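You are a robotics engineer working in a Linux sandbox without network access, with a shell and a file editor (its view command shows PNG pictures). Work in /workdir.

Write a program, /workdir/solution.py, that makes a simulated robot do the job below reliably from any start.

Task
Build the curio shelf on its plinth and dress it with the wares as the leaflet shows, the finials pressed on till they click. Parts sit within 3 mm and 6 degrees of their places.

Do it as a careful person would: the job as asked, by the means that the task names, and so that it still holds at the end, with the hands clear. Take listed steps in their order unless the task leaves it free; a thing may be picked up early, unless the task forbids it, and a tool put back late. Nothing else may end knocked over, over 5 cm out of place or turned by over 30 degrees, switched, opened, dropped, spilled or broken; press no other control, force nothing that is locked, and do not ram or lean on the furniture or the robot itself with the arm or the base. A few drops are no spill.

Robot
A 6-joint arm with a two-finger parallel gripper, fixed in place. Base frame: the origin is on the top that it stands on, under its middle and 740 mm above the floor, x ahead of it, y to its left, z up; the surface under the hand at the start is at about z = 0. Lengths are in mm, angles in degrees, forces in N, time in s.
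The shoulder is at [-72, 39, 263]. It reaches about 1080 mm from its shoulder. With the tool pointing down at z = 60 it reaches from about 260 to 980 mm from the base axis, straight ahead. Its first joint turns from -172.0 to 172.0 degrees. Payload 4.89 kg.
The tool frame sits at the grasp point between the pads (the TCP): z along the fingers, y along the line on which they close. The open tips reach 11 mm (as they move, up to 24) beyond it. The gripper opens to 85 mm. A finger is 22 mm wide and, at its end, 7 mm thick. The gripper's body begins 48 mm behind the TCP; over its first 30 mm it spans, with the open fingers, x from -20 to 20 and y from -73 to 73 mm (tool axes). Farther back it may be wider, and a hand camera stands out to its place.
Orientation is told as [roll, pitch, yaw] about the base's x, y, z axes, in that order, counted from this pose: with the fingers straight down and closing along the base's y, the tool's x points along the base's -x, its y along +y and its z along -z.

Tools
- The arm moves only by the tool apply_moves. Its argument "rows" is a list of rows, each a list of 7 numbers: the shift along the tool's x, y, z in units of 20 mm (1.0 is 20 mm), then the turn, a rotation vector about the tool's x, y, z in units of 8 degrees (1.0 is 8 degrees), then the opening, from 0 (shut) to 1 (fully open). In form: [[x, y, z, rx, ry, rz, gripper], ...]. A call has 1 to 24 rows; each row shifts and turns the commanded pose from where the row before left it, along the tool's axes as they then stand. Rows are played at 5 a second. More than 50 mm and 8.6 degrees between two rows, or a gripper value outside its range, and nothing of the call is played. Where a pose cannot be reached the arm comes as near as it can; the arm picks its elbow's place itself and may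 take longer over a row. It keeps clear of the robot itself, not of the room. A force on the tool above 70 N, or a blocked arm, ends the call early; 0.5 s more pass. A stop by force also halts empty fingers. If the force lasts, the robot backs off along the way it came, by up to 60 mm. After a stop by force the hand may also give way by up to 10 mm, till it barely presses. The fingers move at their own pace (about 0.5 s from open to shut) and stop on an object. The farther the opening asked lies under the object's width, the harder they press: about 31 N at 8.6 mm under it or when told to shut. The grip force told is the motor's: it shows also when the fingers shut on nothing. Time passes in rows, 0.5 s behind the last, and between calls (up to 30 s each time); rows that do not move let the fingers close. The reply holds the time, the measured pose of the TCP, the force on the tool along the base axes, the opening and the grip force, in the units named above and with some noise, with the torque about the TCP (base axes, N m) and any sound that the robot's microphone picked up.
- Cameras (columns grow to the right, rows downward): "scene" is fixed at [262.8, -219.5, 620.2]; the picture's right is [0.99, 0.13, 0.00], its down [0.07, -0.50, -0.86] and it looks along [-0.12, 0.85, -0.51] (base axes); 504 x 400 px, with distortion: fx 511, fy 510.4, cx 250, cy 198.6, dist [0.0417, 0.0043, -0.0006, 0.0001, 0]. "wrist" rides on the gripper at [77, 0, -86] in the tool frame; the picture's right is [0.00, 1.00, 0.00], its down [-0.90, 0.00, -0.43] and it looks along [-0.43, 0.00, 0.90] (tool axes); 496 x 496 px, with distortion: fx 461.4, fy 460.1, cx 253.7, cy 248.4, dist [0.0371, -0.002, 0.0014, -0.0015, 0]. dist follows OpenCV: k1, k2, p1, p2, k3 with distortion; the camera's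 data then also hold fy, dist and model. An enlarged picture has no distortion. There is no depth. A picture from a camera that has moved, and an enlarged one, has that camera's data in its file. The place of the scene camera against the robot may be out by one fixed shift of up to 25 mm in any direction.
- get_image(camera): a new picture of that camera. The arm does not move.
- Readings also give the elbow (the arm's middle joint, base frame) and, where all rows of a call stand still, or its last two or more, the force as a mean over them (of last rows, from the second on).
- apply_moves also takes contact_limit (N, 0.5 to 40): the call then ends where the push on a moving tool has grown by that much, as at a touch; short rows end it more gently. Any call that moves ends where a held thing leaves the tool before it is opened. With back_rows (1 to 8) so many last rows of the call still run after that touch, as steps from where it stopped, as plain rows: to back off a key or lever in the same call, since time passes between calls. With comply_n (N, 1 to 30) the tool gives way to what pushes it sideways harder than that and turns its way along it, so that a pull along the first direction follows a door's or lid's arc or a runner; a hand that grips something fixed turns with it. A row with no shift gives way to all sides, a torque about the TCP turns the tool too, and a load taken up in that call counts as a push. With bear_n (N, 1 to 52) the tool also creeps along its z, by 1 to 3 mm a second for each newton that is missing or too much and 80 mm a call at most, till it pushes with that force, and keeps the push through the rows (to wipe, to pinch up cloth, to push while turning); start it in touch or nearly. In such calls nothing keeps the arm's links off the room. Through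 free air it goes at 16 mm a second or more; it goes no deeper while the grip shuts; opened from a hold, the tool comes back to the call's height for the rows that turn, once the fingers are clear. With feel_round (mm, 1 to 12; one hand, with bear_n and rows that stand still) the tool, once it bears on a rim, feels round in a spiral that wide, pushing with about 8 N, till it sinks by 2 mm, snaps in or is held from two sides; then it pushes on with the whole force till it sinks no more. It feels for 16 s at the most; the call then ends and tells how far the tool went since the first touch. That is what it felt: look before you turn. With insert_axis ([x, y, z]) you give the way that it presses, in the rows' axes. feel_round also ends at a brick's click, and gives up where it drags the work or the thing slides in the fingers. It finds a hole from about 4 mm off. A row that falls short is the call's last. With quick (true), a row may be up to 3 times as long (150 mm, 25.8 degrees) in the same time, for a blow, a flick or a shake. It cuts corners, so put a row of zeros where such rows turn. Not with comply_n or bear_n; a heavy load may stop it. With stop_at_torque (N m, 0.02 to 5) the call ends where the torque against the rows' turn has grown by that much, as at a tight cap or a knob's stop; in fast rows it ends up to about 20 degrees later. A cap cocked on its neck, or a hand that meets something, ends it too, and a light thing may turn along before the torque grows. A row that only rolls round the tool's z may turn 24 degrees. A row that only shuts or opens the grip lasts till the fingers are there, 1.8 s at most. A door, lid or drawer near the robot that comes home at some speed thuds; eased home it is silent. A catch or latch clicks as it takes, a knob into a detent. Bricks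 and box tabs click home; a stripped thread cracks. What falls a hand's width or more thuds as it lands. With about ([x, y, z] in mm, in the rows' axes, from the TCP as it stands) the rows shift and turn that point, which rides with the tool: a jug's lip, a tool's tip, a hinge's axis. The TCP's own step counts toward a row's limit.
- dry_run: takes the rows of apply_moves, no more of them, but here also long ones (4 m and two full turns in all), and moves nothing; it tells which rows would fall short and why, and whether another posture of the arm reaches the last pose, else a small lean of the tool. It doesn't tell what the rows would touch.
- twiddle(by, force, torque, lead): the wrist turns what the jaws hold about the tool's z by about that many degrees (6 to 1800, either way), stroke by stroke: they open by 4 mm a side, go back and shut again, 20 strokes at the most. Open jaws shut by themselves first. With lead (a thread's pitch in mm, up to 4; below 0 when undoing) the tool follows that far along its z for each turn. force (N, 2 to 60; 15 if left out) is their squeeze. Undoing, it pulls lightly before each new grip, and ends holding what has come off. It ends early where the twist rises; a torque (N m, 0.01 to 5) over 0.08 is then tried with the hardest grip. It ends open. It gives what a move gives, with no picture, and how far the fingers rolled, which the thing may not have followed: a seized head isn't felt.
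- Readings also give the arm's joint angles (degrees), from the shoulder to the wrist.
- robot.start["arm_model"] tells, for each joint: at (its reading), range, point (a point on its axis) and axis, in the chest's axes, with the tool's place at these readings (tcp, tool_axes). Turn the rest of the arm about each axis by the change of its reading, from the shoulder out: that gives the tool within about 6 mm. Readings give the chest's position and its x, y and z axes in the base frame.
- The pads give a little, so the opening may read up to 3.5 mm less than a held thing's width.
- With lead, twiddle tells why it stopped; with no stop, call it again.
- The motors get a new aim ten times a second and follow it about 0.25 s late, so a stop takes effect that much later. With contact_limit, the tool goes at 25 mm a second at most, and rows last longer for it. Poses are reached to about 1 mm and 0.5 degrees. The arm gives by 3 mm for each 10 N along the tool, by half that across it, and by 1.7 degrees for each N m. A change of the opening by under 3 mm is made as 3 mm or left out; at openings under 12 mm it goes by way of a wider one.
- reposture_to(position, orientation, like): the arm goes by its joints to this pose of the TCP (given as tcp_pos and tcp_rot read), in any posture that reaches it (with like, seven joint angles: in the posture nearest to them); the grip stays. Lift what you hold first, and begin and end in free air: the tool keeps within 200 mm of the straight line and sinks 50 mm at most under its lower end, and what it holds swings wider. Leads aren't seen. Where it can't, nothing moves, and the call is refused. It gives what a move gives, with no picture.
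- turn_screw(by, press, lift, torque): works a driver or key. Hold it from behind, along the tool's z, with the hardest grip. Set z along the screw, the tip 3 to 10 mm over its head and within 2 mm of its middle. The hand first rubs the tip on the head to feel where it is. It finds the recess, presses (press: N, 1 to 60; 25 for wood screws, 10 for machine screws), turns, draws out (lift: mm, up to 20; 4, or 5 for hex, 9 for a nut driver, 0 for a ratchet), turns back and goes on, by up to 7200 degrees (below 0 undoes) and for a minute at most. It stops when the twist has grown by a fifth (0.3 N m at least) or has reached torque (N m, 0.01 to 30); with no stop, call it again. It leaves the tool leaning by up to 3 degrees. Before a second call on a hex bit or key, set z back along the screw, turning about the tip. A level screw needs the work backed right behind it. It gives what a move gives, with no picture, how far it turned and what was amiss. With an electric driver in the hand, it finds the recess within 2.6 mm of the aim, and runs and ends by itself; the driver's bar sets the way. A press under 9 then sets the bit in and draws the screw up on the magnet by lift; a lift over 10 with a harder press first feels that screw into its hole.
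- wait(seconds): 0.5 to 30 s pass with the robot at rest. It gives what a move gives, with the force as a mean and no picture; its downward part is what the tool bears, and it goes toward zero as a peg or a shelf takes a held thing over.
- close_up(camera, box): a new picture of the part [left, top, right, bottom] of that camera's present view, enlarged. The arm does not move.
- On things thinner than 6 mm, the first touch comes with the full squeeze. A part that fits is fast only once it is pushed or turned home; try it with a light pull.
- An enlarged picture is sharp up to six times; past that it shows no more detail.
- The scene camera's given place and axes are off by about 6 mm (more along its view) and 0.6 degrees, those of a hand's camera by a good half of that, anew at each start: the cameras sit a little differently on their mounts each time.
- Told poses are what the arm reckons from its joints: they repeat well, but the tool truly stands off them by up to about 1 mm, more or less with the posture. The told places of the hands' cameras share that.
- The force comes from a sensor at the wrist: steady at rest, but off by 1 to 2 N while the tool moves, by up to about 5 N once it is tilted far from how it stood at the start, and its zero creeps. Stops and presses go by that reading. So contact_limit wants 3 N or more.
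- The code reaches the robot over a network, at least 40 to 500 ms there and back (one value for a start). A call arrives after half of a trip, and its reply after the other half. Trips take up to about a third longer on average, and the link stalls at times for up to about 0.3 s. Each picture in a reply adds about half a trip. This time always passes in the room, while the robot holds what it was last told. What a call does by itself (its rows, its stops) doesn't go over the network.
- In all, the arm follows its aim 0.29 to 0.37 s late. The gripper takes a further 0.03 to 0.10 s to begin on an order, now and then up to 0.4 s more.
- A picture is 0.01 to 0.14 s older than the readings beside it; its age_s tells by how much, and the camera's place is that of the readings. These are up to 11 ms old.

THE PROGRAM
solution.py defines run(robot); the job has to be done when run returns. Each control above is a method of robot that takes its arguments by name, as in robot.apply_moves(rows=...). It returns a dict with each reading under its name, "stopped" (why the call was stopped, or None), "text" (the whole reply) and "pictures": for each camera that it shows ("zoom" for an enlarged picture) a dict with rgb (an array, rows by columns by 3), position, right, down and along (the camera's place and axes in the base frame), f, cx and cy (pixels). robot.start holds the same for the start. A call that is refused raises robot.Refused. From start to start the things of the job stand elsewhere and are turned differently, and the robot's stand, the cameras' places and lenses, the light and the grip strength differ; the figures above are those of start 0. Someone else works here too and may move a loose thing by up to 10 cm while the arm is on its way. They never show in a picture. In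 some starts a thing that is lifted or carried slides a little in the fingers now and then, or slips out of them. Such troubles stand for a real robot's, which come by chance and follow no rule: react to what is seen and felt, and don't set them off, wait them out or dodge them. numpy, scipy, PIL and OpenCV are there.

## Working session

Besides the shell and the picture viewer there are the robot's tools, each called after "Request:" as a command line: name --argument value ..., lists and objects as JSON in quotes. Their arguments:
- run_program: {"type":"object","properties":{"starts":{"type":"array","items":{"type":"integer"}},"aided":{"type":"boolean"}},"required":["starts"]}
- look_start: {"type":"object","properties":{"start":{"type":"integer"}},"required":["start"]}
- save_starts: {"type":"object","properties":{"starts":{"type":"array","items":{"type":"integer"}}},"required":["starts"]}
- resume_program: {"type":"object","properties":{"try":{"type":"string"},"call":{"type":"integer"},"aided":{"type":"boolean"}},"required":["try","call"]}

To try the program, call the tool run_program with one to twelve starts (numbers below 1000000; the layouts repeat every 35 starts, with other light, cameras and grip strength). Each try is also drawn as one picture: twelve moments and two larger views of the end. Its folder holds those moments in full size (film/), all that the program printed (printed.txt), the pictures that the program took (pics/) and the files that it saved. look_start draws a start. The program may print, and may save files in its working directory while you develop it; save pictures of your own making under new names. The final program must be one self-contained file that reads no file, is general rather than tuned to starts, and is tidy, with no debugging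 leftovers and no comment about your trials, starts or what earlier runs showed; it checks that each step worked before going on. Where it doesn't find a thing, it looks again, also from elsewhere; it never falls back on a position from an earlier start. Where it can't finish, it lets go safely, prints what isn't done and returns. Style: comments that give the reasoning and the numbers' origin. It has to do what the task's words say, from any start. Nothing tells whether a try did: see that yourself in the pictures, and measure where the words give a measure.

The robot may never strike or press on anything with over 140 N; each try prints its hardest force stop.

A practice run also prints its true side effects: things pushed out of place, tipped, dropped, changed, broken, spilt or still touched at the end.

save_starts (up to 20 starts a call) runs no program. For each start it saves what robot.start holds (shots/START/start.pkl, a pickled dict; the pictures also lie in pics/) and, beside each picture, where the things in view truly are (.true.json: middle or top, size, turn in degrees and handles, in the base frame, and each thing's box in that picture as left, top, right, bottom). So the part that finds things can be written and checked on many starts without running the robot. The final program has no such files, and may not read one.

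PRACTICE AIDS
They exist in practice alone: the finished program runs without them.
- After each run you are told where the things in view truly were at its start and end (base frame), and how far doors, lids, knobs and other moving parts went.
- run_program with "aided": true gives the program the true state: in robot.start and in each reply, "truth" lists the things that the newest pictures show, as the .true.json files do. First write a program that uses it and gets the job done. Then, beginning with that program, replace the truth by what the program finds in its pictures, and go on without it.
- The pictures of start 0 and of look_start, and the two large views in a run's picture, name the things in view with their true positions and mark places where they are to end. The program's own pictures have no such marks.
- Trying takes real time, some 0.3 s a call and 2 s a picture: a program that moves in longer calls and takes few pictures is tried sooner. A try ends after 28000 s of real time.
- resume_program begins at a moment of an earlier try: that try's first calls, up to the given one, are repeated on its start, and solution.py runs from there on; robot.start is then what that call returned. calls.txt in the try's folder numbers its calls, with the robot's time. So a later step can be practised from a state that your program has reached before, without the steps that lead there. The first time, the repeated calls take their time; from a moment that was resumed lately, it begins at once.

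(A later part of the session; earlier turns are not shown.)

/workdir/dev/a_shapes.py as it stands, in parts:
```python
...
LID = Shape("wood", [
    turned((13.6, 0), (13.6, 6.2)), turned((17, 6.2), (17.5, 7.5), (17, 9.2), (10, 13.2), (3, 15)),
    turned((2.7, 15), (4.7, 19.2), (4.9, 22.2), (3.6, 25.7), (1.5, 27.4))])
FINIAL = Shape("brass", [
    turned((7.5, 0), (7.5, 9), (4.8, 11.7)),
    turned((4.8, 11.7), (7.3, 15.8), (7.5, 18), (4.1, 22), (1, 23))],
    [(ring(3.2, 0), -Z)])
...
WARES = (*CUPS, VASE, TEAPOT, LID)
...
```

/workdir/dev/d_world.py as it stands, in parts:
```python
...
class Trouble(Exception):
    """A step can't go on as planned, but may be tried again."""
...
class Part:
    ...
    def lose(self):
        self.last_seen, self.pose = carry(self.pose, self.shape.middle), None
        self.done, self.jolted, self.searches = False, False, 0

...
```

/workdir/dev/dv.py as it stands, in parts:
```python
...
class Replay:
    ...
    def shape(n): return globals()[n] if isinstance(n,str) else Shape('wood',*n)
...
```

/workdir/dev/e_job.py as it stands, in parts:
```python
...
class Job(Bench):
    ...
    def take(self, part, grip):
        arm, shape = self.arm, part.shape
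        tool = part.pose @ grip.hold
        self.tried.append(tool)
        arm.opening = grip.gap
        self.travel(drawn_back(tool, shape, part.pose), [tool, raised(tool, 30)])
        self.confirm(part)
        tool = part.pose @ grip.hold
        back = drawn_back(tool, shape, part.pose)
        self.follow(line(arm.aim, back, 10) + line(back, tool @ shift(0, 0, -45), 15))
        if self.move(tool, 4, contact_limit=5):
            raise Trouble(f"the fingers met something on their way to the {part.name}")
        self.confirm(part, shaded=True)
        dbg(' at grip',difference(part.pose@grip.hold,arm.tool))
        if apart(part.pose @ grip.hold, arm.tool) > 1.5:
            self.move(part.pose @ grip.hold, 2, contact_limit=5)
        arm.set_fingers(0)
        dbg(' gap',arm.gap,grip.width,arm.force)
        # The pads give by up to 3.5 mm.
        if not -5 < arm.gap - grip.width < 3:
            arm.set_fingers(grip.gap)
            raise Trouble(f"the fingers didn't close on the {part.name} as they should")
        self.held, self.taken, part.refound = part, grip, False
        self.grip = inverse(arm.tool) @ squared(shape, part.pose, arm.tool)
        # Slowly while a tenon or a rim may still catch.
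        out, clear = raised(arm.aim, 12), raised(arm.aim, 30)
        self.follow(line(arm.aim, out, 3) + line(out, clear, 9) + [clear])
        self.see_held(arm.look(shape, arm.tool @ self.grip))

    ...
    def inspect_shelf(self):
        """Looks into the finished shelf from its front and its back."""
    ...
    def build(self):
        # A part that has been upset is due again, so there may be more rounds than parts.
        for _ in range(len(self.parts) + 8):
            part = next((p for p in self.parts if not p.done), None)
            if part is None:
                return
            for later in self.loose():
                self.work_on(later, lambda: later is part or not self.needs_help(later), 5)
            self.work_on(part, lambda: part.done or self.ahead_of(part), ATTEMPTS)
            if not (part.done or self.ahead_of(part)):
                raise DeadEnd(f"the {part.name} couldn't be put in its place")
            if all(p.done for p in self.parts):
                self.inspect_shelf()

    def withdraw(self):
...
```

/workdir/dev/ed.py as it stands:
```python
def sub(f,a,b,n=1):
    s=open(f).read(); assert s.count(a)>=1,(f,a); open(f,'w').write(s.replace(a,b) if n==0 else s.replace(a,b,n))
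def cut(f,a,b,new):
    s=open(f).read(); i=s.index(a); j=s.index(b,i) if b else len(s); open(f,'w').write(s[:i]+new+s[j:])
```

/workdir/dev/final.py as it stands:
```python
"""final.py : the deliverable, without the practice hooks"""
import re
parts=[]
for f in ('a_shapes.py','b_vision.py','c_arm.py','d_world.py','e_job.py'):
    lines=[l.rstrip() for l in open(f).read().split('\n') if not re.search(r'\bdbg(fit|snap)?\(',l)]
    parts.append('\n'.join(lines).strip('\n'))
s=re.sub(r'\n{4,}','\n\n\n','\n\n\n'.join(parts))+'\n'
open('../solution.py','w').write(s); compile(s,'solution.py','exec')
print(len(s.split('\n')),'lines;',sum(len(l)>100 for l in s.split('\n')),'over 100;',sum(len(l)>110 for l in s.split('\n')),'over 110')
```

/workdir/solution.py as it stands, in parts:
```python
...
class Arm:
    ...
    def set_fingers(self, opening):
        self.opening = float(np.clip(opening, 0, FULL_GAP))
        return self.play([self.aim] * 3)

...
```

```bash
cd /workdir/dev; sed -n 120,560p d_world.py
```

```text
        outline = max(cv2.findContours(table, cv2.RETR_EXTERNAL, cv2.CHAIN_APPROX_SIMPLE)[0],
                      key=cv2.contourArea)
        return cv2.boxPoints(cv2.minAreaRect(outline)) * cls.CELL + cls.CORNER

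    @classmethod
    def mapped(cls, views, known, outline):
        """Maps of unknown things. A cell is free from the height at which table shows in it."""
        unknown = [v.usable * v.apart_from(known) for v in views]
        table = [v.mask("table") * u for v, u in zip(views, unknown)]
        on_table = cv2.fillConvexPoly(np.zeros((cls.CELLS,) * 2, np.uint8),
                                      ((outline - cls.CORNER) / cls.CELL).astype(np.int32), 1)
        taken = (cls.level(views, unknown, 0) > 0.9) & (cv2.erode(on_table, np.ones((7, 7))) > 0)
        maps = []
        for z, height in ((0, 35), (30, 70), (65, 110)):
            taken &= cls.level(views, table, z) < 0.4
            taken = cv2.morphologyEx(taken.astype(np.uint8), cv2.MORPH_OPEN, np.ones((3, 3))) > 0
            maps.append((cls(taken, height), np.eye(4)))
        return maps


def walls(outline):
    """What the arm keeps out of, round the table.

    The robot stands at a free corner, and walls run along the edges far from it. Furniture may
    stand beyond the other two; next to the robot, whose own links need the room, there is none.
    """
    wall = Shape("white", [block((10, 300), (-1500, 1500), (0, 1500))])
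    furniture = Shape("dark", [block((150, 600), (450 * way, 1500 * way), (0, 1500))
                               for way in (1, -1)])
    for a, b in zip(outline, np.roll(outline, -1, axis=0)):
        out = unit((a + b) / 2 - outline.mean(0))
        yield wall if a @ out > 550 else furniture, turn(Z, heading(out)) @ shift(a @ out, 0, 0)


class Bench:
    """What is known of the table, and the moves and looks that keep it up to date."""

    def __init__(self, arm):
        self.arm, self.parts = arm, leaflet_steps()
        self.plinth = Part("plinth", PLINTH)
        self.rack = Part("rack", RACK)
        self.leaflet = Part("leaflet", LEAFLET)
        self.fixed, self.outline = [(STAND, np.eye(4))], None
        self.clutter = [(Clutter(np.zeros((Clutter.CELLS,) * 2, bool), 0), np.eye(4))]
        self.held = self.grip = None        # the part in the hand, and its pose in the tool frame
        self.shaken = False                 # whether a fall may have upset other things
        self.shelf_lost = False             # whether there are signs that the plinth has been moved
        # The scene camera is aimed at the work.
        scene = arm.robot.start["pictures"]["scene"]
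        eye, along = np.array(scene["position"]), np.array(scene["along"])
        self.bearing = heading(eye - along * eye[2] / along[2] - WAIST)

    def point(self, radius, z=0, turned=0):
        """A point so far from the robot towards the work, or at a bearing turned from that."""
        return carry(shift(*WAIST[:2], z) @ turn(Z, self.bearing + turned), radius * X)

    def things(self, *without):
        if self.held:
            self.held.pose = self.arm.tool @ self.grip
        everything = [self.plinth, self.rack, self.leaflet] + self.parts
        return [(p.shape, p.pose) for p in everything if p.pose is not None and p not in without]

    def obstacles(self, *without):
        return self.things(self.held, *without) + self.fixed + self.clutter

    def loose(self):
        """The parts that lie on the table."""
        return [p for p in self.parts if p.pose is not None and p is not self.held
                and lowest(p.shape, p.pose) < 4]

    # ---- Getting about

    def hand(self):
        """The gap between the fingers, and points all over what they hold."""
        if self.held:
            return self.arm.gap, carry(self.grip, self.held.shape.skin)
        return self.arm.opening, NO_LOAD

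    def room(self, poses):
        """The least room for the hand as it is now, with its load, at these poses."""
        gap, load = self.hand()
        return hand_clearance(poses, gap, self.obstacles(), load)

    def sight(self, part, T, tool):
        """The share of the part at pose T that other things leave in sight of the hand's camera."""
        points, eye = carry(T, part.shape.core[:40]), (tool @ MOUNT)[:3, 3]
        hidden = [shape.hides(carry(inverse(U), points), carry(inverse(U), eye), 0)
                  for shape, U in self.things(part)]
        return 1 - np.any(hidden, axis=0).mean()

    def clear_routes(self, start, goal, gap, load, obstacles):
        # Any loose part may have been moved since it was seen, so cross above the tallest of them.
        tallest = max([10] + [p.shape.high[2] for p in self.loose() if p.shape not in UPRIGHTS])
        aloft = obstacles + [(SHEET, shift(0, 0, tallest - 8))]

        def room(poses):
            return hand_clearance(poses, gap, obstacles, load)

        def room_aloft(poses):
            """A load may sag in the fingers on the way."""
            sagged = [raised(T, -SAG) for T in poses[::2]] if len(load) else []
            return hand_clearance(poses + sagged, gap, aloft, load)
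        return routes(start, goal, room, room_aloft)

    def has_way(self, T, gap, load, obstacles):
        """Whether a clear way leads from pose T to the free air high over the work."""
        above = hand_pose(self.point(550, 430), self.bearing)
        return any(self.clear_routes(T, above, gap, load, obstacles))

    def way_to(self, goal, then=()):
        """A clear path to goal, from where the arm can go on to the poses then; or None."""
        start, step = self.arm.aim, 30 if self.held else 45
        for A, B in self.clear_routes(start, goal, *self.hand(), self.obstacles()):
            over = sweep(A, B, step)
            if self.arm.reaches([A, *over[::-(len(over) // 8 + 1)][::-1], goal, *then]):
                # The arm lags by a third of a second: a still row stops it cutting a corner.
                legs = line(start, A, step), over, line(B, goal, step)
                return [T for leg in legs for T in leg + leg[-1:]]
            dbg('dry run fails')
        return None

    def follow(self, path, **options):
        """Plays a path and returns why it stopped short, or None. A lost load is a Trouble."""
        gap = self.arm.gap
        stop = self.arm.play(path, **options)
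        if stop: dbg('stop',stop[:90],self.arm.tool[:3,3],self.arm.force,self.arm.gap)
        if self.held and (self.arm.gap < gap - 4 or stop and "left" in stop):
            part = self.held
            self.arm.set_fingers(0)
            dbg('DROP',self.held.name,stop,self.arm.gap,(self.arm.tool@self.grip)[:3,3])
            if self.arm.gap > 3:        # a tapered part can slide a long way and still be held
                raise Trouble(f"the {part.name} slid in the fingers")
            self.held, self.shaken, part.pose = None, True, self.arm.tool @ self.grip
            part.lose()
            raise Trouble(f"the {part.name} slipped out of the fingers")
        return stop

    def move(self, goal, step, **options):
        """Goes straight to goal, in rows of step mm, and settles there."""
        return self.follow(line(self.arm.aim, goal, step) + [goal], **options)

    def travel(self, goal, then=()):
        path = self.way_to(goal, then)
        if path is None:
            raise Trouble("there is no clear way for the arm")
        if self.follow(path):
            raise Trouble("the arm was stopped on its way")

    def face(self, point, distance, yaws=(0, 35, -35, 70, -70, 110, -110, 150, -150),
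             leans=(0, -15, 15, -30, 30)):
        """Aims the camera at point, from the first free one of these directions (0 is outward)."""
        if not self.held and hand_clearance([self.arm.aim], FULL_GAP, self.obstacles()) > 20:
            self.arm.opening = FULL_GAP     # open fingers hide less of the picture's middle
        outward = heading(point - WAIST)
        for further, lean, yaw in itertools.product((0, 80), leans, yaws):
            T = look_pose(point, outward + yaw, distance + further, lean)
            if arm_at(T)[1] > 6 and self.room([T]) > 20:
                path = self.way_to(T)
                if path and not self.follow(path):
                    return True
        return False

    # ---- Finding things

    def sweep_views(self, offsets, rings):
        """Pictures from high up, at these bearings from the work's, on (radius, lean) rings."""
        views = []
        for radius, lean in rings:
            # Right of -92 degrees the stand's post is in the forearm's way.
            bearings = np.unique(np.maximum(self.bearing + np.array(offsets), -92))
            if heading(self.arm.aim[:3, 3] - WAIST) > bearings.mean():
                bearings = bearings[::-1]
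            for bearing in bearings:
                T = hand_pose(self.point(radius, 430, bearing - self.bearing), bearing, lean)
                path = self.way_to(T) if self.room([T]) > 20 else None
                if path and not self.follow(path):
                    views.append(self.arm.look())
        return views

    def first_sweep(self):
        return self.sweep_views((-50, -25, 0, 25, 50), ((500, 0), (430, 22)))

    def second_sweep(self):
        return self.sweep_views((-62, -37, -12, 12, 37, 62), ((680, 8), (480, 12)))

    def search(self, views, shape, rest, others, count):
        """Fits of a shape that rests on the table as in the pose rest, the best first."""
        if not views:
            return []
        # From one yaw to the next the shape's ends move by about 9 mm.
        step = 360 if is_spun(shape, rest) else np.clip(500 / shape.radius, 3, 30)
        yaws = np.arange(0, 360, step)
        # The leaflet hides all behind it, so only its foot marks its place clearly.
        probe = LEAFLET_FOOT if shape is LEAFLET else shape
        likely = (T for T in candidates(views, probe, rest, self.point(600), 750, yaws, others)
                  if inside(self.outline, T[:3, 3]) > 0.2 * probe.radius - 5)
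        fits = [fit(views, shape, U, on_level(U, 0.3, 0.1), others, 5 + shape.radius / 20)
                for T in itertools.islice(likely, count) for U in both_ways(probe, T)]
        return sorted(fits, key=merit, reverse=True)

    def inspect(self, part, T):
        """Takes a close picture of what seems to be the part at pose T, and fits it there."""
        if not self.face(carry(T, part.shape.middle), 220 + 0.5 * part.shape.radius):
            return Fit(T, 0.0, 0.0, 0.0)
        view = self.arm.look(part.shape, T)
        return max((fit([view], part.shape, U, on_level(U), self.things(part), 6)
                    for U in rival_poses(part.shape, T)), key=merit)

    def find(self, part, views):
        """Looks for a part as the kit is laid out. A close picture has to agree."""
        fits = self.search(views, part.shape, usual_rest(part.shape), self.things(), 4)
        for T in distinct(part.shape, [f.pose for f in fits if merit(f) > 0.35])[:3]:
            close = self.inspect(part, T)
            dbg('find',part.name,T[:2,3].round(),'close',close.pose[:3,3],heading(close.pose[:3,0]),*close[1:])
            if merit(close) > GOOD_MERIT:
                part.pose = close.pose
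                return

    def look_from_sides(self, point, distance, *enlarged):
        """Pictures of a point from four sides, or as many of them as the arm can get to."""
        yaws = np.array([-135, -45, 45, 135]) * (1 if posture(self.arm.aim)[5] > 0 else -1)
        return [self.arm.look(*enlarged) for yaw in yaws
                if self.face(point, distance, (yaw, yaw + 25, yaw - 25))]

    def can_rest(self, shape, T, others):
        """Whether a part can be at pose T: in nothing, and steady on the table or on something."""
        skin, core = carry(T, shape.skin), carry(T, shape.core)
        within = sum((s.depth(carry(inverse(U), core)) > 0).mean() for s, U in others
                     if (shape, s) != (LID, TEAPOT))
        # Things of the same size and colour may stand about; they were there before.
        if within > 0.15 or (self.clutter[0][0].depth(core) >= 0).mean() > 0.6:
            return False
        if shape is FINIAL and T[2, 2] < -0.7:      # it can't stand on its dome
            return False
        # A ware has many ways to lie on the bare table; a flat part lies on a face.
        steady = shape not in BOARDS + UPRIGHTS or np.abs(T[2, :3]).max() > 0.98
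        return (steady and abs(skin[:, 2].min()) < 4
                or clearance(skin, self.things() + self.clutter) < 4)

    def search_anyhow(self, views, shape, centre, radius, hints, others):
        """Fits of a shape in any pose near centre, the best first; hints are poses to try too."""
        if len(views) < 2:
            return []
        freedom, fits = (5, 5, 5, 10, 10, 10), []
        poses = tumbled(views, shape, centre, radius, others, self.clutter)
        # A round ware shows few edges when it stands on its foot or rim, and so scores low there.
        rests = [resting(shape, Y, tilt) for tilt in (0, tilts(shape)[0])]
        poses += [pose(carry(T, shape.middle) - carry(rest, shape.middle)) @ rest
                  for T in distinct(shape, poses)[:2] for rest in rests if is_spun(shape, rest)]
        # The teapot's belly has the same outline whichever way up it lies.
        belly = shift(0, 0, TEAPOT.middle[2])
        poses += [T @ belly @ turn(axis, 180) @ inverse(belly)
                  for T in poses[:2] for axis in (X, Y, Z) if shape is TEAPOT]
        for T in hints + poses:
            found = fit(views, shape, T, freedom, others, 4)
            if 0.4 < merit(found) < 0.85:       # it may have settled on some of the edges only
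                found = max(found, fit(views, shape, found.pose, freedom, others, 8), key=merit)
            dbg('  anyhow',carry(found.pose,shape.middle),found.pose[2,:3],*found[1:],self.can_rest(shape,found.pose,others))
            if merit(found) > 0.35 and self.can_rest(shape, found.pose, others):
                fits.append(found)
        # A pose that is mostly hidden may fit well by chance.
        return sorted(fits, key=lambda f: (0.4 - merit(f)) * np.sqrt(f.seen))

    def pick_out(self, part, views, spot, others):
        """The pose of a part that lies anyhow near a spot, from far views, then close; or None."""
        shape, fits = part.shape, []
        # What falls near its place, or near the rack, may well have dropped in.
        places = [T for T in (part.pose, self.plinth.pose @ part.place, self.stand(part))
                  if T is not None and (T is part.pose or plan_distance(T[:3, 3], spot) < 60)]
        hints = [raised(T, height) for T in places for height in (0, 8)]
        guesses = [f.pose for f in self.search_anyhow(views, shape, spot, 170, hints, others)]
        for T in distinct(shape, guesses[:1] + places + distinct(shape, guesses)[1:3]):
            if all(merit(f) < 0.8 for f in fits):
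                middle = carry(T, shape.middle)
                close = self.look_from_sides(middle, 230 + shape.radius, shape, T)
                dbg('close',part.name,middle,len(close))
                close += views if len(close) < 2 else []    # at the end of its reach
                likely = both_ways(shape, T) + hints
                fits += self.search_anyhow(close, shape, middle, 20, likely, others)[:1]
        found = max(fits, key=merit, default=None)
        if found is None or merit(found) < 0.58:
            return None
        dbg('FOUND',part.name,carry(found.pose,shape.middle),found.pose[2,:3],merit(found))
        return right_way_up(shape, levelled(shape, found.pose))

    def upset(self, parts, views):
        """Those of the parts that the views show not to be where they were."""
        def has_moved(p):
            found = fit(views, p.shape, p.pose, (2, 2, 2, 2, 2, 2), self.things(p), 3)
            moved = np.linalg.norm(carry(found.pose - p.pose, p.shape.middle))
            dbg('  check',p.name,moved,*found[1:])
            # From this far, woodwork that hasn't moved scores 0.7 and more, and wares 0.6.
            least = 0.55 if p.shape.colour == "wood" else 0.4
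            return found.seen > 100 and (merit(found) < least or moved > 5.5)
        # A finial that has clicked is fast.
        return [p for p in parts if not (p.done and p.shape is FINIAL) and has_moved(p)]

    def woodwork(self):
        """The plinth with the boards and uprights built on it, and the shape of them all."""
        wood = [self.plinth] + [p for p in self.parts if p.done and p.shape in BOARDS + UPRIGHTS]
        return wood, joined([(p.shape, p.place) for p in wood])

    def move_shelf(self, T):
        """Notes that the plinth, with all that stands on it, is at pose T."""
        change = T @ inverse(self.plinth.pose)
        for p in [self.plinth] + [p for p in self.parts if p.done]:
            p.pose = change @ p.pose

    def find_shelf(self):
        """Looks for the shelf round where it stood: someone may have moved it by up to 10 cm."""
        (wood, shape), T, self.shelf_lost = self.woodwork(), self.plinth.pose, False
        views = self.look_from_sides(carry(T, shape.middle), 480)
        if not views:
            return
        others = self.things(*wood, *(p for p in self.parts if p.done))
        yaws = heading(T[:3, 0]) + np.arange(-60, 61, 3)
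        likely = candidates(views, shape, np.eye(4), T[:3, 3], 130, yaws, others)
        found = max((fit(views, shape, U, on_level(U, 0.3, 0.1), others, 12)
                     for U in (T, *itertools.islice(likely, 4))), key=merit)
        dbg('SHELF',difference(T,found.pose),*found[1:])
        if merit(found) > 0.5:
            self.move_shelf(found.pose)

    def stand(self, part, view=None):
        """An upright's place in the rack, else None. A fall or a push may have shifted the rack."""
        if view:
            T = self.rack.pose
            found = max((fit([view], RACK, T, on_level(T, 0.3, 0.05), self.things(self.rack), reach)
                         for reach in (4, 15, 40)), key=lambda f: f.support)
            dbg(' rack',difference(T,found.pose),*found[1:])
            self.rack.pose = found.pose if found.support > 0.6 and found.seen > 150 else T
        return None if part.stand is None else self.rack.pose @ part.stand

    def find_near(self, part, spot):
        """Looks for a part round a spot, and for any that its fall has upset there."""
        views = self.look_from_sides(spot * (1, 1, 0.5), 420)
        dbg('near',part.name,spot,len(views))
        if self.upset([self.plinth], views):
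            self.find_shelf()
        near = [p for p in self.parts
                if self.shaken and p.pose is not None and plan_distance(p.pose[:3, 3], spot) < 250]
        doubtful, self.shaken = self.upset(near, views), False
        for p in near:
            p.jolted = p.done and p.shape in WARES
        # A small shape may fit a piece of a larger one, but not the other way round.
        for p in sorted([part, *doubtful], key=lambda p: -p.shape.radius):
            # One that was only covered passes the test once the thing on it is known.
            if p is not part and not self.upset([p], views):
                doubtful.remove(p)
            elif (T := self.pick_out(p, views, spot, self.things(*doubtful))) is not None:
                p.pose, p.done, p.refound = T, False, True
                doubtful = [other for other in doubtful if other is not p]
        for p in self.upset(doubtful, views):
            dbg('UPSET',p.name)
            p.lose()
        return part.pose is not None

    def find_again(self, part):
        """Looks for a lost part round where it was last seen, then all over the table."""
        part.searches += 1
        if part.last_seen is not None and self.find_near(part, part.last_seen):
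            return
        shape, views = part.shape, self.first_sweep() + self.second_sweep()
        fits = [found for tilt in (0, tilts(shape)[0])
                for found in self.search(views, shape, resting(shape, Y, tilt), self.things(), 8)
                if merit(found) > 0.3 and self.can_rest(shape, found.pose, self.things())]
        for T in distinct(shape, [f.pose for f in sorted(fits, key=merit, reverse=True)])[:3]:
            if self.find_near(part, carry(T, shape.middle)):
                return

    def find_fixtures(self, views):
        """Finds plinth, leaflet and full rack, and returns the merit of the poorest of the fits."""
        known, least = [], 1
        for thing in (self.plinth, self.leaflet, self.rack):
            shape = FULL_RACK if thing is self.rack else thing.shape
            if thing is not self.plinth or not self.arm.optics.calibrated:
                fits = self.search(views, shape, np.eye(4), known, 6)
                if shape is LEAFLET:    # its outline is much the same from behind
                    fits = [f for f in fits if faces(f.pose, self.plinth.pose[:3, 3])]
                dbg('find',shape.colour,[round(float(merit(f)),2) for f in fits[:3]])
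                if not fits:
                    return 0
                thing.pose, least = flat(fits[0].pose), min(least, merit(fits[0]))
            known.append((shape, thing.pose))
        uprights = [p for p in self.parts if p.shape in UPRIGHTS]
        for shape, T in zip(RACK_ORDER, RACK_PLACES):
            part = next(p for p in uprights if p.shape is shape)
            part.pose, part.stand = self.rack.pose @ T, T
            uprights.remove(part)
        return least

    def find_parts(self, views):
        """Finds what hasn't been found yet, the large things first: they then mask the pictures."""
        for part in sorted(self.parts, key=lambda p: -p.shape.radius):
            if part.pose is None:
                self.find(part, views)
        return all(p.pose is not None for p in self.parts)

    def survey(self):
        """The first look round: the table and its walls, the kit, and what else stands there."""
        arm = self.arm
        # An arm that starts beyond the post has to swing clear of it before it draws in.
        start = posture(arm.aim)
        if start[0] < np.radians(-105):
            arm.play(sweep(arm.aim, from_posture(np.r_[np.radians(-100), start[1:]]), 45))
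        views = self.first_sweep() or [arm.look()]
        arm.optics.learn_table(views, self.point(450))
        self.outline = Clutter.table_outline(views)
        self.fixed += walls(self.outline)
        dbg('table',self.outline.round().tolist(),[T[:2,3].round().tolist() for s,T in self.fixed[1:]])
        # True fits score from 0.45 up while the camera's mount is unknown, and 0.7 thereafter.
        if self.find_fixtures(views) < 0.42:
            views += self.second_sweep()
            if self.find_fixtures(views) < 0.25:
                raise DeadEnd("the plinth, the rack or the leaflet is not to be seen")
        self.study_plinth()
        if self.find_fixtures(views) < 0.6 or not self.find_parts(views):
            views += self.second_sweep()
            self.find_fixtures(views)
            self.find_parts(views)
        for part in self.parts:
            if part.pose is None:
                self.find_again(part)
        self.clutter = Clutter.mapped(views, self.things(), self.outline)

    def study_plinth(self):
        """Looks at the plinth from all sides, to calibrate the camera and find the name plate."""
        T = self.plinth.pose
        along = heading(T[:3, 0]) - heading(T[:3, 3] - WAIST)
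        yaws = sorted((along + k * 90 + 180) % 360 - 180 for k in range(4))
        views = [self.arm.look() for yaw, distance in zip(yaws, (300, 230, 300, 230))
                 if self.face(carry(T, 22 * Z), distance, (yaw, yaw + 20, yaw - 20), (0, -15, -30))]
        # A mount that is 8 mm off sets views from opposite sides 16 mm apart.
        for reach in (20, 8):
            T = calibrate(self.arm.optics, views, PLINTH, T, self.things(self.plinth), reach)

        def plate(U):
            """How much less red the pictures are where the plate would be: it is brass."""
            points = carry(U, NAME_PLATE)
            shown = [1 - v.sample(v.mask("wood"), v.project(points)[0]).mean() for v in views
                     if carry(inverse(U), v.camera[:3, 3])[1] < -85]
```

```bash
cd /workdir/dev; sed -n 1,75p d_world.py; grep -n "^WARES\|^CUPS\|GOOD_MERIT =\|def merit" -A3 a_shapes.py b_vision.py
```

```text
# ------------------------------------------------------------------------------------------------
# The kit, and finding it on the table
# ------------------------------------------------------------------------------------------------

class Trouble(Exception):
    """A step can't go on as planned, but may be tried again."""


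class DeadEnd(Exception):
    """The job can't be finished."""


class Part:
    """A part of the kit: where it is (None while unknown), and its place in the plinth's frame."""

    def __init__(self, name, shape, x=0, z=0):
        self.name, self.shape, self.place = name, shape, shift(x, 0, z)
        self.pose = self.last_seen = None
        self.stand = None       # an upright's place in the rack's frame
        self.done, self.searches = False, 0
        self.refound = False    # whether it has been searched for and found, and not touched since
        self.jolted = False     # whether something has fallen near it since it was put in its place

    def lose(self):
        self.last_seen, self.pose = carry(self.pose, self.shape.middle), None
        self.done, self.jolted, self.searches = False, False, 0

    def least_merit(self):
        """How well the part has to fit a close picture to count as being where it is expected.

        A board that has been moved along its length, or a toppled finial, still fits by half.
        One that has been searched for may lie where it shows badly.
        """
        return GOOD_MERIT if self.refound else 0.55 if self.shape in WARES else 0.7


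def leaflet_steps():
    """The parts in the leaflet's order; x runs to the right as one faces the name plate."""
    return [Part("left medium upright", MEDIUM, -120, 22),
            Part("middle medium upright", MEDIUM, 0, 22),
            Part("tallest upright", TALLEST, 120, 22),
            Part("red cup", RED_CUP, -60, 22 - RECESS_DEPTH),
            Part("vase", VASE, 62, 22 - RECESS_DEPTH),
            Part("long board", LONG_BOARD, -48, 82),
            Part("tall upright", TALL, -92, 92),
            Part("white cup", WHITE_CUP, -44, 92 - RECESS_DEPTH),
            Part("lower short upright", SHORT, 24, 92),
            Part("short board", SHORT_BOARD, 73, 132),
            Part("upper short upright", SHORT, 52, 142),
            Part("blue cup", BLUE_CUP, 88, 142 - RECESS_DEPTH),
            Part("top board", TOP_BOARD, -20, 182),
            Part("left finial", FINIAL, -20 - PIN_X, 192),
            Part("right finial", FINIAL, -20 + PIN_X, 192),
            Part("teapot", TEAPOT, -20, 192 - RECESS_DEPTH),
            Part("lid", LID, -20, 192 - RECESS_DEPTH + LID_SEAT)]


GOOD_MERIT = 0.38
SHEET = Shape("dark", [block((-1300, 1300), (-1300, 1300), (-100, 0))])
SAG = 12        # about as far as a part may slide down between the pads at once


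def merit(found):
    """One number for a fit. True ones reach 0.6 to 0.95; look-alikes mostly stay under 0.45."""
    return found.support * min(1, found.fill / 0.75) * min(1, found.seen / 40)


def distinct(shape, poses):
    """The poses, without those that lie in the same place as an earlier one."""
    middles = [carry(T, shape.middle) for T in poses]
    return [T for i, T in enumerate(poses)
            if all(np.linalg.norm(middles[i] - m) > 12 for m in middles[:i])]


def both_ways(shape, T):
a_shapes.py:316:CUPS = (RED_CUP, WHITE_CUP, BLUE_CUP)
a_shapes.py:317:WARES = (*CUPS, VASE, TEAPOT, LID)
a_shapes.py-318-
a_shapes.py-319-
a_shapes.py-320-def lowest(shape, T):
```

```bash
cd /workdir; grep -n "refit.*finial" runs/076_start301/trace.txt | head -40; ls runs | tail -15
```

```text
81:[173]  refit right finial [ 0.  0.  0.  0. -0. -0.] 0.00 0.00 0.00
104:[200]  refit right finial [ 0.02 -0.02 -0.23 -1.05  0.   -0.  ] 1.00 0.99776274 73.78
285:[395]  refit right finial [-3.53 -9.91 -0.    0.   -0.   -0.05] 1.00 0.4284722 11.39
351:[495]  refit left finial [-0.07  0.39  0.28  0.27 -0.    0.  ] 0.97 0.9326325 52.66
352:[495]  refit right finial [-2.49  2.65 -0.   -0.01  0.   -3.8 ] 0.58 0.9951644 76.67
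375:[524]  refit right finial [-0.07 -0.3   0.01  0.    0.   -0.01] 0.48 0.9864019 81.03
394:[559]  refit left finial [ 0.05 -0.16 -0.31  0.12 -0.    0.  ] 0.87 0.99998766 104.53
399:[563]  refit left finial [ 0.08 -0.57  0.89 -0.13  0.02 -0.  ] 1.00 0.9598501 80.12
400:[566]  refit left finial [ 0.07 -0.16  0.01 -0.29  0.02 -0.  ] 0.87 0.9383638 77.01
407:[577]  refit left finial [-1.    1.33 -0.12 -0.03 -0.01  0.35] 1.00 0.99343884 80.18
408:[581]  refit left finial [ 1.03 -0.07 -0.12  0.    0.02  0.01] 0.90 1.0 80.11
411:[584]  refit left finial [ 0.06 -0.01  0.18 -0.   -0.04  0.07] 1.00 0.9789009 78.38
412:[587]  refit left finial [-0.09  0.1   0.15  0.01 -0.01 -0.41] 1.00 0.9841323 77.99
432:[626]  refit right finial [ -1.34   2.36  -0.01  -0.     0.   -13.84] 0.53 0.9140618 80.00
435:[629]  refit right finial [-0.84 -0.39 -0.08  0.   -0.01 -0.05] 0.44 0.84745514 80.08
436:[632]  refit right finial [ 7.65 -3.47  0.05  0.01  0.   -1.11] 0.48 0.6999653 75.71
440:[639]  refit right finial [-2.56 -1.95 -0.01 -0.   -0.   10.52] 0.58 0.7657269 79.96
443:[642]  refit right finial [ 0.37  0.73  0.04 -0.    0.01 -0.16] 0.48 0.79979306 80.20
444:[645]  refit right finial [ 0.64 -0.18  0.1  -0.    0.   -0.01] 0.50 0.74613696 76.32
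538:[743]  refit right finial [-0.29 -0.23 -0.04  0.   -0.    0.05] 0.65 0.99993914 80.21
564:[770]  refit right finial [ 0.15  0.01 -0.03 -0.08 -0.57 -0.  ] 0.96 1.0 77.13
565:[773]  refit right finial [-0.11 -0.05  0.02  0.05  0.35  0.  ] 1.00 0.99404955 76.13
572:[783]  refit right finial [-0.71  0.14  0.62  0.07  0.47  0.  ] 0.92 1.0 77.12
573:[786]  refit right finial [ 0.06  0.01 -0.01  0.01  0.09 -0.  ] 0.82 0.99189013 102.62
577:[789]  refit right finial [-0.43  0.26  1.23 -0.01 -0.01 -0.  ] 1.00 0.96849936 75.27
578:[792]  refit right finial [ 0.12  0.14 -0.01  0.03  0.31 -0.  ] 1.00 0.985518 74.52
585:[803]  refit right finial [-0.33  0.31 -0.41 -0.01 -0.01 -0.8 ] 1.00 0.9931949 75.36
586:[807]  refit right finial [ 0.19  1.26 -0.11 -0.01  0.01 -0.02] 0.97 0.9998897 79.99
590:[810]  refit right finial [-0.31 -0.08  0.2   0.01 -0.03  0.01] 1.00 0.9991759 80.20
591:[813]  refit right finial [-0.44  0.03  0.11  0.   -0.01  0.16] 1.00 0.96907014 76.23
638:[847]  refit right finial [ 0.13  0.22  0.55  0.54 -0.34 -0.  ] 0.92 0.9847223 107.46
639:[850]  refit right finial [-0.09  0.12  0.08  0.09 -0.02 -0.  ] 0.98 0.94705796 109.75
646:[860]  refit right finial [-1.02 -1.55 -0.02  0.12 -0.05  0.  ] 0.93 0.9941611 107.56
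647:[863]  refit right finial [ 0.04 -0.   -0.12 -0.06  0.04 -0.  ] 0.78 1.0 108.42
651:[867]  refit right finial [-0.23 -0.56  0.79  0.06 -0.02  0.  ] 0.98 0.972785 80.18
652:[870]  refit right finial [-0.01  0.02 -0.03  0.09 -0.03 -0.  ] 0.91 0.9691643 78.48
659:[881]  refit right finial [ 0.59  0.82 -0.1  -0.01  0.    0.08] 0.98 0.99142647 80.13
660:[884]  refit right finial [ 0.99 -1.08 -0.14  0.01  0.01 -0.01] 0.93 1.0 80.05
664:[887]  refit right finial [-0.12 -0.05  0.11 -0.01 -0.02  0.05] 1.00 0.9862703 80.13
665:[890]  refit right finial [-0.22  0.33  0.25 -0.01 -0.02 -0.06] 0.97 0.9796199 76.22
075_start309
075_start310
075_start311
076_start301
076_start302
076_start311
076_start312
076_start313
076_start314
076_start315
076_start316
076_start317
076_start318
076_start319
076_start320
```

```bash
cd /workdir; sed -n '283,450p' runs/076_start301/trace.txt | cut -c1-190 | grep -v "feel\|check\| shelf\|bearer" | head -120
```

```text
[395]  refit blue cup [ 0.18  0.76 -0.11 -0.02  0.02  0.05] 0.89 0.88269 295.88
[395]  refit top board [-0.11 -1.29 -0.03 -0.   -0.05  0.15] 0.94 0.95833147 851.63
[395]  refit right finial [-3.53 -9.91 -0.    0.   -0.   -0.05] 1.00 0.4284722 11.39
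[395] == lower short upright put_home [ 489.46 -188.48    7.29] [ 416.09 -252.67   92.35] [ 14. 110. 114.] [ 43. 114. -24.]
[398]  refit lower short upright [ 0.4  -0.32 -0.08 -0.16  0.2   0.05] 0.97 1.0 318.86
[401]  refit lower short upright [-0.36 -0.08 -0.16  0.02 -0.01 -0.03] 0.94 1.0 299.28
[401]  at grip [ 0.85 -0.56  0.66  0.12 -0.11  0.2 ]
[402]  gap 58.00 58 [ 1.11  1.85 -1.26]
[404]  held [-0.72  0.16  0.09 -0.16  0.98  0.73] 0.94 0.99256045 265.50
[408]  held [-0.01 -0.07 -0.05  0.03  0.24  0.15] 0.92 1.0 265.65
[408]  miss [ 0.83 -0.53 15.52 -0.04  0.41  0.25]
[410]  held [ 0.03 -0.09 -0.04  0.04  0.09 -0.02] 0.90 1.0 265.70
[410]  miss [ 0.32  0.44 -1.42 -0.17  0.03  0.23]
[423]  down -1.19 [-1.17  0.49  0.46  0.    0.15 -0.28] [0.11 0.   1.08] 12
[426]  placed [ 0.04  0.83 -0.44 -0.14  0.2   0.51] 0.86 1.0 306.43
[429]  refit short board [-1.43  0.49 -0.01  0.02 -0.   -0.01] 0.96 0.9760943 861.88
[429] == short board put_home [ 910.69 -249.95   -0.58] [ 465.28 -257.12  132.79] [ 0. 90. 31.] [ -0.  90. 137.]
[432]  refit short board [-0.15 -0.2  -0.22  0.01  0.05  0.04] 0.99 0.9817964 734.41
[435]  refit short board [ 0.23 -0.03  0.36 -0.02  0.15  0.12] 0.96 0.99264336 634.74
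[435]  at grip [ 0.39 -0.16  0.85 -0.02  0.3   0.09]
[436]  gap 58.00 58 [-0.3   0.77  0.9 ]
[438]  held [ 0.05 -0.23  0.15 -0.18 -0.08 -0.06] 0.98 0.9896211 575.99
[442]  held [ 0.08  0.05  0.2   0.05 -0.09 -0.04] 0.99 0.99320084 575.59
[444]  held [-0.    0.07 -0.02  0.04  0.05 -0.04] 0.98 0.9971788 575.53
[444]  miss [ 1.28 -0.16 16.05 -0.1  -0.11 -0.41]
[446]  held [ 0.07  0.    0.04  0.04  0.07 -0.  ] 0.99 0.99852216 575.62
[446]  miss [-0.03 -0.13 -0.71 -0.07 -0.04  0.14]
[459]  down 0.00 [ 0.3   0.5  -0.    0.13 -0.22 -0.02] [ 0.13 -0.04  3.22] 12
[462]  placed [ 0.37 -0.63 -0.02  0.08 -0.17  0.18] 0.97 1.0 733.31
[462] == upper short upright put_home [520.5   59.96  18.  ] [ 443.76 -255.72  142.49] [-0. 90. 31.] [ -0.  90. -46.]
[465]  refit upper short upright [ 0.61 -0.06 -0.09 -0.02  0.07  0.07] 0.97 1.0 311.71
[468]  refit upper short upright [ 0.24  0.21 -0.19 -0.04 -0.15 -0.06] 0.95 0.94798446 310.40
[468]  at grip [-0.41  0.21  0.43  0.04 -0.02  0.1 ]
[469]  gap 58.00 58 [-0.44  0.8   1.32]
[471]  held [ 0.02  0.19  0.1  -0.06  0.21  0.16] 0.92 0.9613979 279.38
[474]  held [-0.04  0.19  0.1   0.06 -0.26 -0.06] 0.92 1.0 279.24
[474]  miss [ 0.76 -0.85 16.45  0.05 -0.3   0.11]
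[476]  held [-0.06  0.1   0.12 -0.05 -0.1  -0.06] 0.95 0.9987861 279.10
[476]  miss [-0.22 -0.74  0.45  0.01 -0.4  -0.07]
[489]  down 0.18 [-1.32  0.23 -0.18 -0.08  0.18  0.06] [-0.04 -0.11  2.79] 12
[492]  placed [ 0.56 -0.04 -0.18 -0.05  0.08 -0.04] 0.85 1.0 310.59
[495]  refit blue cup [ 0.04 -0.3  -0.07  0.01  0.01  0.  ] 0.94 0.93191576 318.11
[495]  refit top board [ 0.1   0.43 -0.14 -0.06 -0.03 -0.  ] 0.99 0.9593791 845.01
[495]  refit left finial [-0.07  0.39  0.28  0.27 -0.    0.  ] 0.97 0.9326325 52.66
[495]  refit right finial [-2.49  2.65 -0.   -0.01  0.   -3.8 ] 0.58 0.9951644 76.67
[495]  refit teapot [-0.33  0.52 -0.08 -0.04  0.01 -0.18] 0.68 1.0 449.34
[495] == blue cup put_home [ 607.31 -224.11   -0.11] [ 479.13 -258.7   139.53] [-0. 90. -5.] [  0.  90. 128.]
[498]  refit blue cup [ 0.54 -0.28  0.11  0.01  0.06 -0.08] 0.98 0.9063639 312.45
[501]  refit blue cup [-0.09  0.16 -0.16 -0.    0.04 -0.22] 0.96 0.78785473 308.20
[501]  at grip [-0.18  0.2  -0.73  0.03 -0.1   0.29]
[502]  gap 47.20 48 [-0.12  0.74  1.11]
[504]  held [ 0.73  0.25  0.   -0.15 -0.7  -0.02] 0.95 0.77589417 228.07
[508]  held [ 0.08 -0.16  0.29 -0.35 -0.44  0.  ] 0.97 0.9366401 200.62
[508]  miss [-0.26 -0.29 16.9  -0.57 -0.3   0.  ]
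[510]  held [ 0.01  0.03  0.03 -0.11 -0.16  0.  ] 0.89 0.95813906 189.77
[510]  miss [ 0.32  0.43 -0.07  0.12  0.09 -0.  ]
[517]  down 0.32 [ 0.21  0.27 -0.32 -0.06  0.08  0.05] [-0.24  1.14  3.13] 6
[520]  placed [ 0.36 -0.69  0.1   0.16  0.18  0.  ] 0.91 0.97127825 309.69
[524]  refit top board [-0.79  0.06  0.1   0.07  0.03 -0.01] 0.97 0.970023 1142.95
[524]  refit right finial [-0.07 -0.3   0.01  0.    0.   -0.01] 0.48 0.9864019 81.03
[524] == top board put_home [644.09 -55.93  -0.75] [ 372.13 -248.68  181.99] [ 0. 90. 29.] [ -0.  90. -53.]
[527]  refit top board [ 0.02  0.13  0.54  0.01 -0.19 -0.06] 0.91 0.9654107 717.83
[530]  refit top board [-0.4   0.14  0.36  0.01  0.11 -0.02] 0.98 0.9743086 440.96
[530]  at grip [ 0.07  0.18  1.01  0.04  0.12 -0.18]
[531]  gap 58.00 58 [0.02 0.69 1.08]
[533]  held [-0.19 -0.35  0.3  -0.04  0.07 -0.07] 0.95 0.9680851 381.18
[537]  held [ 0.16 -0.05  0.08 -0.08  0.32  0.12] 0.94 0.9680851 381.69
[539]  held [-0.12  0.05 -0.03 -0.   -0.24 -0.11] 0.96 1.0 381.35
[539]  miss [ 0.36  0.   16.85 -0.38 -0.15 -0.17]
[541]  held [ 0.08  0.    0.04 -0.04  0.03  0.  ] 0.97 1.0 381.18
[541]  miss [ 0.29  0.31 -0.43  0.21  0.24 -0.16]
[553]  down 0.80 [ 0.35  0.07 -0.8   0.02  0.08 -0.21] [0.26 0.63 3.38] 11
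[556]  placed [-0.1  -0.12  0.41 -0.06  0.09  0.33] 0.90 1.0 716.72
[559]  refit left finial [ 0.05 -0.16 -0.31  0.12 -0.    0.  ] 0.87 0.99998766 104.53
[559]  refit teapot [-0.51 -0.21 -0.07 -0.02 -0.04  0.15] 0.81 0.99103206 347.98
[559]  refit lid [ 0.03  1.09 -0.06 -0.01  0.   -0.02] 0.86 1.0 151.45
[559] == left finial put_aside [ 536.32 -430.62    7.51] [ 398.18 -408.09    0.  ] [  31.   71. -151.] [54. 93. -2.]
[563]  refit left finial [ 0.08 -0.57  0.89 -0.13  0.02 -0.  ] 1.00 0.9598501 80.12
[566]  refit left finial [ 0.07 -0.16  0.01 -0.29  0.02 -0.  ] 0.87 0.9383638 77.01
[566]  at grip [-0.08 -0.37  0.12  0.2   0.04  0.28]
[567]  gap 14.70 15 [0.21 0.74 2.38]
[569]  held [-0.46  0.01 -0.34 -0.02  0.31  0.01] 0.69 0.90924984 37.56
[573]  held [-0.35  0.11 -0.12  0.03  0.22  0.03] 0.96 0.8981074 36.13
[574] stop stopped in row 16: the force on the tool changed by as much as was asked; the commanded po [ 407.58 -426.14   24.36] [3.1 1.9 0.5] 14.70
[574]  aside [-0.55 -0.65 -0.71  0.21 -0.17  0.  ] [3.1 1.9 0.5]
[577]  refit left finial [-1.    1.33 -0.12 -0.03 -0.01  0.35] 1.00 0.99343884 80.18
[581]  refit left finial [ 1.03 -0.07 -0.12  0.    0.02  0.01] 0.90 1.0 80.11
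[581] == left finial put_home [ 397.08 -408.69   -0.24] [ 281.97 -240.29  192.38] [-0. 90.  5.] [  0.  90. -55.]
[584]  refit left finial [ 0.06 -0.01  0.18 -0.   -0.04  0.07] 1.00 0.9789009 78.38
[587]  refit left finial [-0.09  0.1   0.15  0.01 -0.01 -0.41] 1.00 0.9841323 77.99
[587]  at grip [ 0.08 -0.45  0.22 -0.18 -0.04  0.1 ]
[588]  gap 14.70 15 [0.27 0.76 0.78]
[590]  held [ 0.22  0.14  0.12  0.01 -0.22  0.02] 1.00 0.97885996 31.79
[593]  held [ 0.01  0.05 -0.03  0.02  0.02  0.  ] 0.95 0.9991685 29.07
[593]  miss [-0.22  0.17 16.87  0.19 -0.3   0.  ]
[595]  held [ 0.01  0.05 -0.02  0.02  0.02  0.01] 0.91 0.9469955 30.40
[595]  miss [-0.15  0.37  0.1   0.26  0.19 -0.  ]
[607]  down 1.20 [-1.32  0.15 -1.2   0.27  0.    0.09] [-0.15  0.57  5.01] 11
[610]  placed [ 0.77 -0.35  0.12 -0.07 -0.14  0.  ] 0.98 0.9965188 78.38
[622]  press 0.30 15.20 1
[626]  refit right finial [ -1.34   2.36  -0.01  -0.     0.   -13.84] 0.53 0.9140618 80.00
[626] == right finial put_home [ 511.52 -142.17   -0.  ] [ 461.84 -256.39  192.75] [-0. 90. -5.] [ -0.  90. -34.]
[629]  refit right finial [-0.84 -0.39 -0.08  0.   -0.01 -0.05] 0.44 0.84745514 80.08
[632]  refit right finial [ 7.65 -3.47  0.05  0.01  0.   -1.11] 0.48 0.6999653 75.71
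[632]  at grip [ 8.16 -1.17 -0.51  0.2  -0.1  -0.1 ]
[634]  gap 22.90 15 [-0.72  0.78  0.59]
[635] TROUBLE the fingers didn't close on the right finial as they should 
[639]  refit right finial [-2.56 -1.95 -0.01 -0.   -0.   10.52] 0.58 0.7657269 79.96
[639] == right finial put_home [ 515.85 -147.92   -0.04] [ 461.84 -256.39  192.75] [ -0.  90. -46.] [  0.  90. -34.]
[642]  refit right finial [ 0.37  0.73  0.04 -0.    0.01 -0.16] 0.48 0.79979306 80.20
[645]  refit right finial [ 0.64 -0.18  0.1  -0.    0.   -0.01] 0.50 0.74613696 76.32
[645]  at grip [ 1.11  0.54  0.52  0.2  -0.11  0.1 ]
[646]  gap 15.10 15 [-0.3   0.64  0.75]
[648]  held [ 4.87  1.07  2.76  0.58 -3.06  0.04] 0.63 0.9175399 32.77
[651]  held [ 0.05  0.08  0.03  0.01 -0.04  0.01] 0.61 0.92817825 32.73
```

```bash
cd /workdir/dev; cat > p_fix.py <<'EOF'
from ed import sub
sub('d_world.py','''            # From this far, woodwork that hasn't moved scores 0.7 and more, and wares 0.6.
            least = 0.55 if p.shape.colour == "wood" else 0.4
''','''            # From this far, unmoved woodwork scores 0.7 and more, wares 0.6, and the lid, which
            # has the colour of the teapot under it, 0.45.
            least = 0.33 if p.shape is LID else 0.4 if p.shape in (*WARES, FINIAL) else 0.55
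''')
sub('e_job.py','''            if all(p.done for p in self.parts):
                self.inspect_shelf()
''','''            # A second inspection is called for only if something has been handled since the first.
            if self.taken and all(p.done for p in self.parts):
                self.taken = None
                self.inspect_shelf()
''')
sub('e_job.py','''            arm.set_fingers(grip.gap)
            raise Trouble(f"the fingers didn't close on the {part.name} as they should")
''','''            arm.set_fingers(grip.gap)
            part.lose()
            raise Trouble(f"the fingers didn't close on the {part.name} as they should")
''')
EOF
python3 p_fix.py; grep -n "FINIAL = \|LID = \|TEAPOT = " -A2 a_shapes.py | head -20; python3 final.py; python3 unused.py; wc ../solution.py; cp ../solution.py ../final_077.py; rm -rf ../dev_bak_077; cp -r ../dev ../dev_bak_077
```

```text
290:TEAPOT = Shape("wood", [
291-    turned((19.8, 0), (26.3, 6), (30.7, 15), (31.9, 23), (30.7, 32), (27, 41), (21.6, 46.5)),
292-    *tube((-26.6, 38.7, 5.5), (-36, 43, 4.8), (-43.7, 41.3, 4.3), (-47.7, 33.6, 4),
--
296:LID = Shape("wood", [
297-    turned((13.6, 0), (13.6, 6.2)), turned((17, 6.2), (17.5, 7.5), (17, 9.2), (10, 13.2), (3, 15)),
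298-    turned((2.7, 15), (4.7, 19.2), (4.9, 22.2), (3.6, 25.7), (1.5, 27.4))])
299:FINIAL = Shape("brass", [
300-    turned((7.5, 0), (7.5, 9), (4.8, 11.7)),
301-    turned((4.8, 11.7), (7.3, 15.8), (7.5, 18), (4.1, 22), (1, 23))],
2707 lines; 0 over 100; 0 over 110
unused ['_']
undefined ['reason', 'refusal', 'trouble']
  2706  17709 136708 ../solution.py
```

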